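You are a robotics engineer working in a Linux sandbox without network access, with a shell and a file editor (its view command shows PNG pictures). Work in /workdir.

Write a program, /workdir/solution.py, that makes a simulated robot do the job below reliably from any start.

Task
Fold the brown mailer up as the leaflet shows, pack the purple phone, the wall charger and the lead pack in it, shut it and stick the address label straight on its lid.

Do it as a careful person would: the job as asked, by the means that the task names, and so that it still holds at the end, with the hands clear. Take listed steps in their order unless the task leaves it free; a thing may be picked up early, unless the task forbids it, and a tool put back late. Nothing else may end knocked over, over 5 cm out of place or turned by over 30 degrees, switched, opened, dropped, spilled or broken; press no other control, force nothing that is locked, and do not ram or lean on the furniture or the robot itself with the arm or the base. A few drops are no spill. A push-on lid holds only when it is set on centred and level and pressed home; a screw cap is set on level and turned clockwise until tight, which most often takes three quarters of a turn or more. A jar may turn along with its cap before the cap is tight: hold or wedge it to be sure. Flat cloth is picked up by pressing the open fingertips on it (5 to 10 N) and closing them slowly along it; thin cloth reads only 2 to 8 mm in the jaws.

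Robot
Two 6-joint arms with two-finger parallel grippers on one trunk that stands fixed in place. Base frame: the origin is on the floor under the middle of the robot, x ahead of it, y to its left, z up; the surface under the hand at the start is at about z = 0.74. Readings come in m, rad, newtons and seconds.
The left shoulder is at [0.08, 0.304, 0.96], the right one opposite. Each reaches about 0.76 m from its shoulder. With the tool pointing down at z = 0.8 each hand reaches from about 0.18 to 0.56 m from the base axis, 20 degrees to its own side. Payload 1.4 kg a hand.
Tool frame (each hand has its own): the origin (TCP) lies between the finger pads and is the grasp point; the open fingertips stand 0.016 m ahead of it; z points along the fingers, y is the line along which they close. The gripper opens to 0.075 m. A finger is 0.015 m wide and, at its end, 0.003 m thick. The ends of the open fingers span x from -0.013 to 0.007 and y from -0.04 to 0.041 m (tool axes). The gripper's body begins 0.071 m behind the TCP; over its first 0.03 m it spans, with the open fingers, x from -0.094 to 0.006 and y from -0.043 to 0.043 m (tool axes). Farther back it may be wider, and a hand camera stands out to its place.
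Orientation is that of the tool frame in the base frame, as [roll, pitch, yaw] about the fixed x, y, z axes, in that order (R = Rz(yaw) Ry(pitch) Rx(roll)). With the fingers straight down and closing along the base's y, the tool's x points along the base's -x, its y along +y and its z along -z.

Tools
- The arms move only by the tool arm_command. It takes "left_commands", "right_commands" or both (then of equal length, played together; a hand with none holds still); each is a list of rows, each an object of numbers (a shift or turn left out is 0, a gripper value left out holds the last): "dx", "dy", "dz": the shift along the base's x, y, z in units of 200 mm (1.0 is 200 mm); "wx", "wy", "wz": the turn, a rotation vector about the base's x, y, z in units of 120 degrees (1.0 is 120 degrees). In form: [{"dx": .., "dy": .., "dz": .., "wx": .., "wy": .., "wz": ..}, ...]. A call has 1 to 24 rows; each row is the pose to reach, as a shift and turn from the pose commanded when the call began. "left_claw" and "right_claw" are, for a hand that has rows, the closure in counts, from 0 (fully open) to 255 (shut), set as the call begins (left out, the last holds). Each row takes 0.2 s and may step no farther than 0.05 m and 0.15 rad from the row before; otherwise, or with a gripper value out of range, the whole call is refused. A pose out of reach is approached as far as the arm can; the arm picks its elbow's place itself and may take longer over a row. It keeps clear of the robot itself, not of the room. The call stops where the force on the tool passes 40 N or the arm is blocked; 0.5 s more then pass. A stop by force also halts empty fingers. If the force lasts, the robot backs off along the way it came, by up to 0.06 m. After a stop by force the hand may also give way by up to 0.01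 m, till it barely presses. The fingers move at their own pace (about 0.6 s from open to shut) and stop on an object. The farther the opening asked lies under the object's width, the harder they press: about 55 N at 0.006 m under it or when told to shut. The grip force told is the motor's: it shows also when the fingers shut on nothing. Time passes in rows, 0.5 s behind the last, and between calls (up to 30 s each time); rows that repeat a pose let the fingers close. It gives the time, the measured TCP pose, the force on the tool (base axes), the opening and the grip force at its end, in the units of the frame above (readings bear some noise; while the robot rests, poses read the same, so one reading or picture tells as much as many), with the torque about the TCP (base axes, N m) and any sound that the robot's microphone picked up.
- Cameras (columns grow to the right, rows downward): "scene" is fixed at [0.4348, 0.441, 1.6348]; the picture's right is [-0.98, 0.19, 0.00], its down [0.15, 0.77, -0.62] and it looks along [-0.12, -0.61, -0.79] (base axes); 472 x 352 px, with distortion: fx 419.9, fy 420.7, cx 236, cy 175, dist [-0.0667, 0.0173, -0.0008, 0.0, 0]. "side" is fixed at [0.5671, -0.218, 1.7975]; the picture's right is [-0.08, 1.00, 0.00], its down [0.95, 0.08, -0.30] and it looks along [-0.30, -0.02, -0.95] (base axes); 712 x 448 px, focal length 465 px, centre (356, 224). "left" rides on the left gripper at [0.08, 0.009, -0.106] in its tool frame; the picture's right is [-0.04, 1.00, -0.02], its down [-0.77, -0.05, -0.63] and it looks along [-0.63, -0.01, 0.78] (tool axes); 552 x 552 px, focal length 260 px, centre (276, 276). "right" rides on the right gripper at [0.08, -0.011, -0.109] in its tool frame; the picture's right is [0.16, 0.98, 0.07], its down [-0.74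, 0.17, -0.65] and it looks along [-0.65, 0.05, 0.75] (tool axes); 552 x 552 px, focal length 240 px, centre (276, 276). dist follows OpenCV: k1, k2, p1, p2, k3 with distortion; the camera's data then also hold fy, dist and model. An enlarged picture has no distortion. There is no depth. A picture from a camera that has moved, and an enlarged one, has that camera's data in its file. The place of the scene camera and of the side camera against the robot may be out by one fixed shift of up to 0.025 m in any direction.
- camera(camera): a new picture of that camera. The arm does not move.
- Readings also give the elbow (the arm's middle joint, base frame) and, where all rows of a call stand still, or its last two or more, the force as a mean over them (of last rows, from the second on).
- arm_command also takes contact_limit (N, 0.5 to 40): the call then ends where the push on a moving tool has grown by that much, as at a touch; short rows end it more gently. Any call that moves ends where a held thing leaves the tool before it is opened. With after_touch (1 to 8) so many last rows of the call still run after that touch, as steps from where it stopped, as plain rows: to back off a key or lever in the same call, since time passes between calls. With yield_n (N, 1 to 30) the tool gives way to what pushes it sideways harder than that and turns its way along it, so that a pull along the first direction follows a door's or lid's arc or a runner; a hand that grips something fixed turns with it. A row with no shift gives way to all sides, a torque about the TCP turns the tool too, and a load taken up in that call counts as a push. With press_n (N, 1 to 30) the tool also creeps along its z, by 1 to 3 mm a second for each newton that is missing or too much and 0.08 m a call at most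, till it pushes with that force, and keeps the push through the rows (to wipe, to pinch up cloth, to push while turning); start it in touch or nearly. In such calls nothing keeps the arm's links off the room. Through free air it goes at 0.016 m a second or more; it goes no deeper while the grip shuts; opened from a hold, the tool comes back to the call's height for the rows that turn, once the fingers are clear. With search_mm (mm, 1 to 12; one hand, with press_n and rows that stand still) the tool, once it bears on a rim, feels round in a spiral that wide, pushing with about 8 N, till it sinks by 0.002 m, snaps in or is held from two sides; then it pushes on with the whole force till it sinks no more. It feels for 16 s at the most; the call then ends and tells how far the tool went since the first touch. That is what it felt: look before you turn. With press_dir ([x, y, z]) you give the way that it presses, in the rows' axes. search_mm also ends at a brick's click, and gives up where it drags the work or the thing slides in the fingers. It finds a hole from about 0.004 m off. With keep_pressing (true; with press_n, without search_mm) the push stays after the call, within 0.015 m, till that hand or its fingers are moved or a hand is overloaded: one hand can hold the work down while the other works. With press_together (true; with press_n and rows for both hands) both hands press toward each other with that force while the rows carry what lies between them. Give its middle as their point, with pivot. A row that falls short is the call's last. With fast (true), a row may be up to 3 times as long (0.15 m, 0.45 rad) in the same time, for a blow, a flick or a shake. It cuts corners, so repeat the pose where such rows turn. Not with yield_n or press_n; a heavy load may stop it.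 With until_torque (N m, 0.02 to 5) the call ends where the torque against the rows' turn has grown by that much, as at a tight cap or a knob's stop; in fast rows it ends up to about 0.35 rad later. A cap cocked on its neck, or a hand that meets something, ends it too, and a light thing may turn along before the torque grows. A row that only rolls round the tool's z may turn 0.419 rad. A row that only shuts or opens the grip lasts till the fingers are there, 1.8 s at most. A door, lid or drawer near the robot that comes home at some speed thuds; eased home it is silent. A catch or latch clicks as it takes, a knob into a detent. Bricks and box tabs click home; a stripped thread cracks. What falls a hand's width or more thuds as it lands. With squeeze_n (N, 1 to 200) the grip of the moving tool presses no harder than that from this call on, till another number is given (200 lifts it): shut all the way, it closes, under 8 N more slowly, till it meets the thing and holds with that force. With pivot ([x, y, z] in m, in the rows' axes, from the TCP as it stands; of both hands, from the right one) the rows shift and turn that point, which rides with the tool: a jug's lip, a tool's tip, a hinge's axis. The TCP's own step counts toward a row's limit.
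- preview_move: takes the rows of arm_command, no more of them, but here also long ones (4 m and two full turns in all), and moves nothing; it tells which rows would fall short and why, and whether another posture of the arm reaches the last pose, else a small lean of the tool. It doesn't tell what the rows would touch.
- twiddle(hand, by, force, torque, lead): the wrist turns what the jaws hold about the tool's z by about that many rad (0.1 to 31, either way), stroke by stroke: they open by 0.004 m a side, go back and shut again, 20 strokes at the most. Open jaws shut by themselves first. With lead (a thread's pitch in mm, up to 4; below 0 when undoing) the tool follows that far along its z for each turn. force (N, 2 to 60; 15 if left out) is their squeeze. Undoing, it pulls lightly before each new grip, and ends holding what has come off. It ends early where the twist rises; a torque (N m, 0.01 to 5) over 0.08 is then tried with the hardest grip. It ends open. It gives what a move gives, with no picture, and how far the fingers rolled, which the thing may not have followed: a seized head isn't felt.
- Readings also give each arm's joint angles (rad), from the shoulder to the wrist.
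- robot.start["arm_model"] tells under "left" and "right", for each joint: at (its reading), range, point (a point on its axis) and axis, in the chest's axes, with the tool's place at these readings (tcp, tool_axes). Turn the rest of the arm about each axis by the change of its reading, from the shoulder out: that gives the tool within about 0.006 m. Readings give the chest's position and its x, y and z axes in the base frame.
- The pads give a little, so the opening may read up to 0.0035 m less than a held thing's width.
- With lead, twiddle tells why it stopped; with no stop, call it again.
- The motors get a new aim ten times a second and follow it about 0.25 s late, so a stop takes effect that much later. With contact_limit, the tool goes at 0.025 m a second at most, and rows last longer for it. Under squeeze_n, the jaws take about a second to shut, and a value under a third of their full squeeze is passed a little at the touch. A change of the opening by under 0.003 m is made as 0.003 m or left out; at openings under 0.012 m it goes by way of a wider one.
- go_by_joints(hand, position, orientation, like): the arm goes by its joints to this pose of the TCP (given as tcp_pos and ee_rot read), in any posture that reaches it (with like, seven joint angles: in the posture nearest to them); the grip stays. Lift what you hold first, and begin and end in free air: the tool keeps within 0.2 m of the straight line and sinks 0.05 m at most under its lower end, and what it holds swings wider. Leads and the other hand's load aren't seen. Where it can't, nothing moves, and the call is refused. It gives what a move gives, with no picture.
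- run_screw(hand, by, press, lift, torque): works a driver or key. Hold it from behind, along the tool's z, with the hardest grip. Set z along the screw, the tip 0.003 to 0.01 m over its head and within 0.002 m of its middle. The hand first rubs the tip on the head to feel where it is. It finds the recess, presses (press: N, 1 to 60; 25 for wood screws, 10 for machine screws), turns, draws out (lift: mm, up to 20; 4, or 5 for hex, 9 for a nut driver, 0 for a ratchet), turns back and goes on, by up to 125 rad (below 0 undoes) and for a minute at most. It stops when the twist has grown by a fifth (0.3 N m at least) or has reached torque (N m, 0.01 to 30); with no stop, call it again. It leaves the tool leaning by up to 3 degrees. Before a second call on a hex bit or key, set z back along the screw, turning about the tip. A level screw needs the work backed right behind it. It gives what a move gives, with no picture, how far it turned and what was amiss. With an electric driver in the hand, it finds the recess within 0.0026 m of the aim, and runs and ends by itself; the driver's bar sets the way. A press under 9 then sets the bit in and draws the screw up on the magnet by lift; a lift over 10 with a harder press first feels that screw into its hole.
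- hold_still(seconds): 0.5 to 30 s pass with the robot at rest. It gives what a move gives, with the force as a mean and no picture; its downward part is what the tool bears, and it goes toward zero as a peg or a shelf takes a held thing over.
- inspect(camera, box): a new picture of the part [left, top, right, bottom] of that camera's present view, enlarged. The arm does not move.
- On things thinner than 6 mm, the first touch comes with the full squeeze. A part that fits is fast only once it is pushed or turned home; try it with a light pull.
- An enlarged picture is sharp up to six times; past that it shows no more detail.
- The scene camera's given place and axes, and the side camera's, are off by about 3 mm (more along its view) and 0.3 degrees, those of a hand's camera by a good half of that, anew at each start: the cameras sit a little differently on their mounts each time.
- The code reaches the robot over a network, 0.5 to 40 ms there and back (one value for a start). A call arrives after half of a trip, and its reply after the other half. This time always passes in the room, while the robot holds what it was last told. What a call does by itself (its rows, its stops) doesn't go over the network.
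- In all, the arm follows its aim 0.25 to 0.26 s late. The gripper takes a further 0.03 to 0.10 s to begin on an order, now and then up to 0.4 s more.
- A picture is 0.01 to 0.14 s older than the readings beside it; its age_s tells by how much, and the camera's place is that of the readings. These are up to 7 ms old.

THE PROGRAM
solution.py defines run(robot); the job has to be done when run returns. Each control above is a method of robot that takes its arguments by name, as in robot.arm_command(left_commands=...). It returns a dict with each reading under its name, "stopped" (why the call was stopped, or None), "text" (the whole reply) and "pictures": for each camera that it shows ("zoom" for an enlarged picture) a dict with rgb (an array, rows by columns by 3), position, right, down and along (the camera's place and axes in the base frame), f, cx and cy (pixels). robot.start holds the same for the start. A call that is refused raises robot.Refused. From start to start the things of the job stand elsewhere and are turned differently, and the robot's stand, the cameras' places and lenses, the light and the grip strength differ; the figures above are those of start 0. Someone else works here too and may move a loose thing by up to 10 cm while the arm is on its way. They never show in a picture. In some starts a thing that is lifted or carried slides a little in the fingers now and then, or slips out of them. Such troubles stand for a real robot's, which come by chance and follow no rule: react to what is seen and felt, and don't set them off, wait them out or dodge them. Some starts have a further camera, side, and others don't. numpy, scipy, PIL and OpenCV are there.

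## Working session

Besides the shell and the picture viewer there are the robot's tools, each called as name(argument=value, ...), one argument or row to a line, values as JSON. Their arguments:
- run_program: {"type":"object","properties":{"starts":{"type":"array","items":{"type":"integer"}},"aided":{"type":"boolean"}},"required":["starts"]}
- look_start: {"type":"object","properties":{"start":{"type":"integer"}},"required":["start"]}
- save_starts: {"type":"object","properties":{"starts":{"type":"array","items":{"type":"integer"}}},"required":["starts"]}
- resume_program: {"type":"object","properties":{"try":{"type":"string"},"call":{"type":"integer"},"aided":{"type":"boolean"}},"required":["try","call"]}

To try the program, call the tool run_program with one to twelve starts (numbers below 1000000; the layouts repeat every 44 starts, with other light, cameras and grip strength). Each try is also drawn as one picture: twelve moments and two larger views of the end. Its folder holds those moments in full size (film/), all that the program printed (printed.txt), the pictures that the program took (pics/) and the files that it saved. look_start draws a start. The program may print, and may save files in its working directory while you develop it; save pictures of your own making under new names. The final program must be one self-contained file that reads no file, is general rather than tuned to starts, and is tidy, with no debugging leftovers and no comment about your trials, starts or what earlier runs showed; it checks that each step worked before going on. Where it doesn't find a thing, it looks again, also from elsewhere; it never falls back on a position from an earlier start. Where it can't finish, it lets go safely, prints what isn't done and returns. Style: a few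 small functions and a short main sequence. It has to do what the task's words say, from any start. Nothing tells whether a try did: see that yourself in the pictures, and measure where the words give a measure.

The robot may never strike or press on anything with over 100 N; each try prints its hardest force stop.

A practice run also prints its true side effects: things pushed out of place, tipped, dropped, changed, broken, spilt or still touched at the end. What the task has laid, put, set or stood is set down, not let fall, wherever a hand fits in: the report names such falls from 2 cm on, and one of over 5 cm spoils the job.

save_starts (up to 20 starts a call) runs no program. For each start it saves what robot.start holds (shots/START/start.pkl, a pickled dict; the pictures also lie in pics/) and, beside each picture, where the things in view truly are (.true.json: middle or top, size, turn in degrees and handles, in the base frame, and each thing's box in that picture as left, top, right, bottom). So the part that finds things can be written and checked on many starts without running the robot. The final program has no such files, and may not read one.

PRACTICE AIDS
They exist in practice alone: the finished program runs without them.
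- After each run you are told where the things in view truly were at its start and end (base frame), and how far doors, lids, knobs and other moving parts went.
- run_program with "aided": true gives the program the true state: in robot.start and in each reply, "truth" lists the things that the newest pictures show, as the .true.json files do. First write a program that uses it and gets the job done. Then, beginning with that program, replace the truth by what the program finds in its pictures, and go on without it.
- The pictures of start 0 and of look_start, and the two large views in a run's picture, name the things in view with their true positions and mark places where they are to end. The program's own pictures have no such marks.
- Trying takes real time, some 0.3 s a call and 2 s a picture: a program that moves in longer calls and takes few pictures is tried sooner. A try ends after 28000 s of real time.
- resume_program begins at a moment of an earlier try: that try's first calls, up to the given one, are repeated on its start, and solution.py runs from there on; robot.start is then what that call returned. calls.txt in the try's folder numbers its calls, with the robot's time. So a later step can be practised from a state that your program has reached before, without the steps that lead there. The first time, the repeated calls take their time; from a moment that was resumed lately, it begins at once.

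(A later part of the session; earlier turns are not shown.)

View /tmp/m.png

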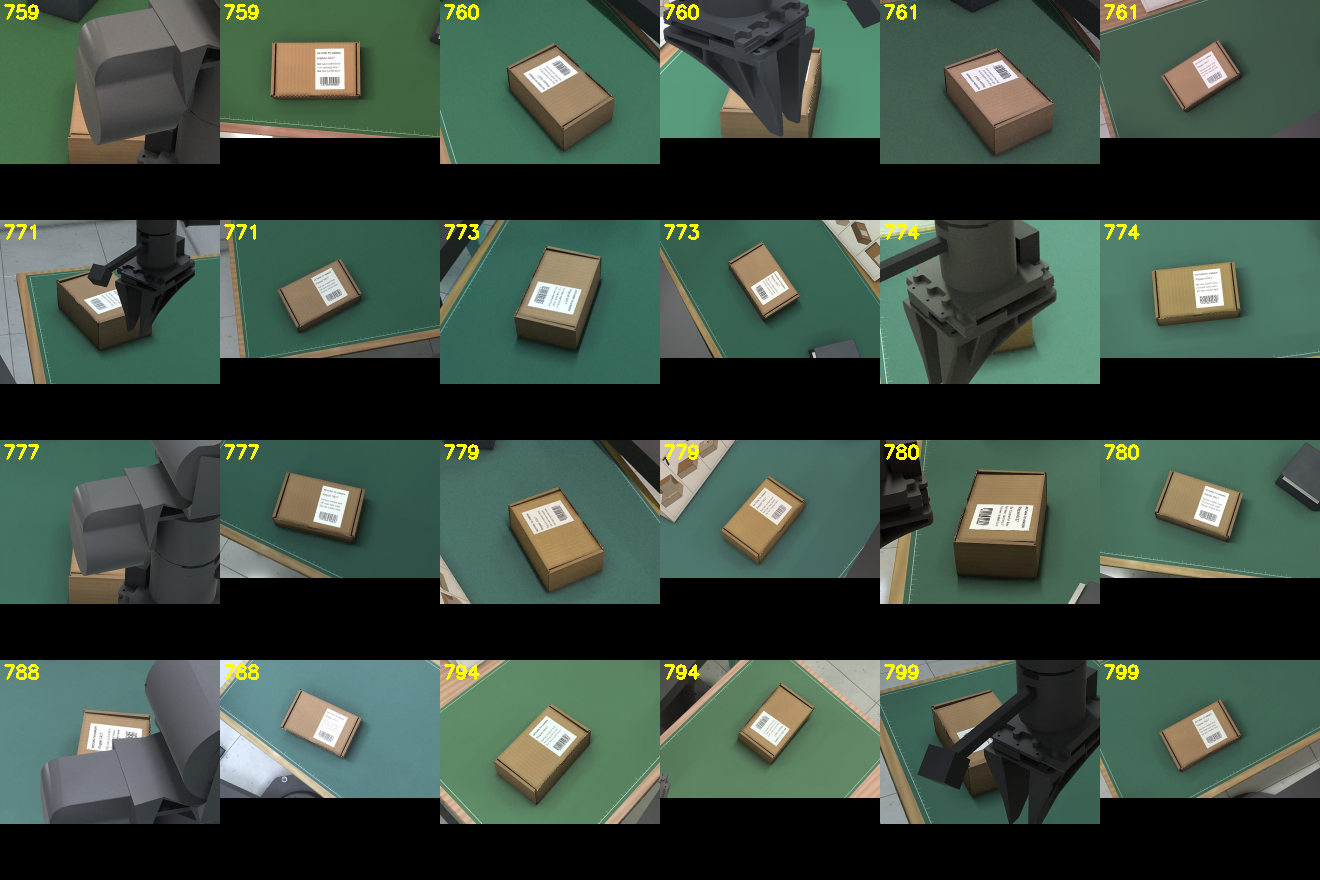

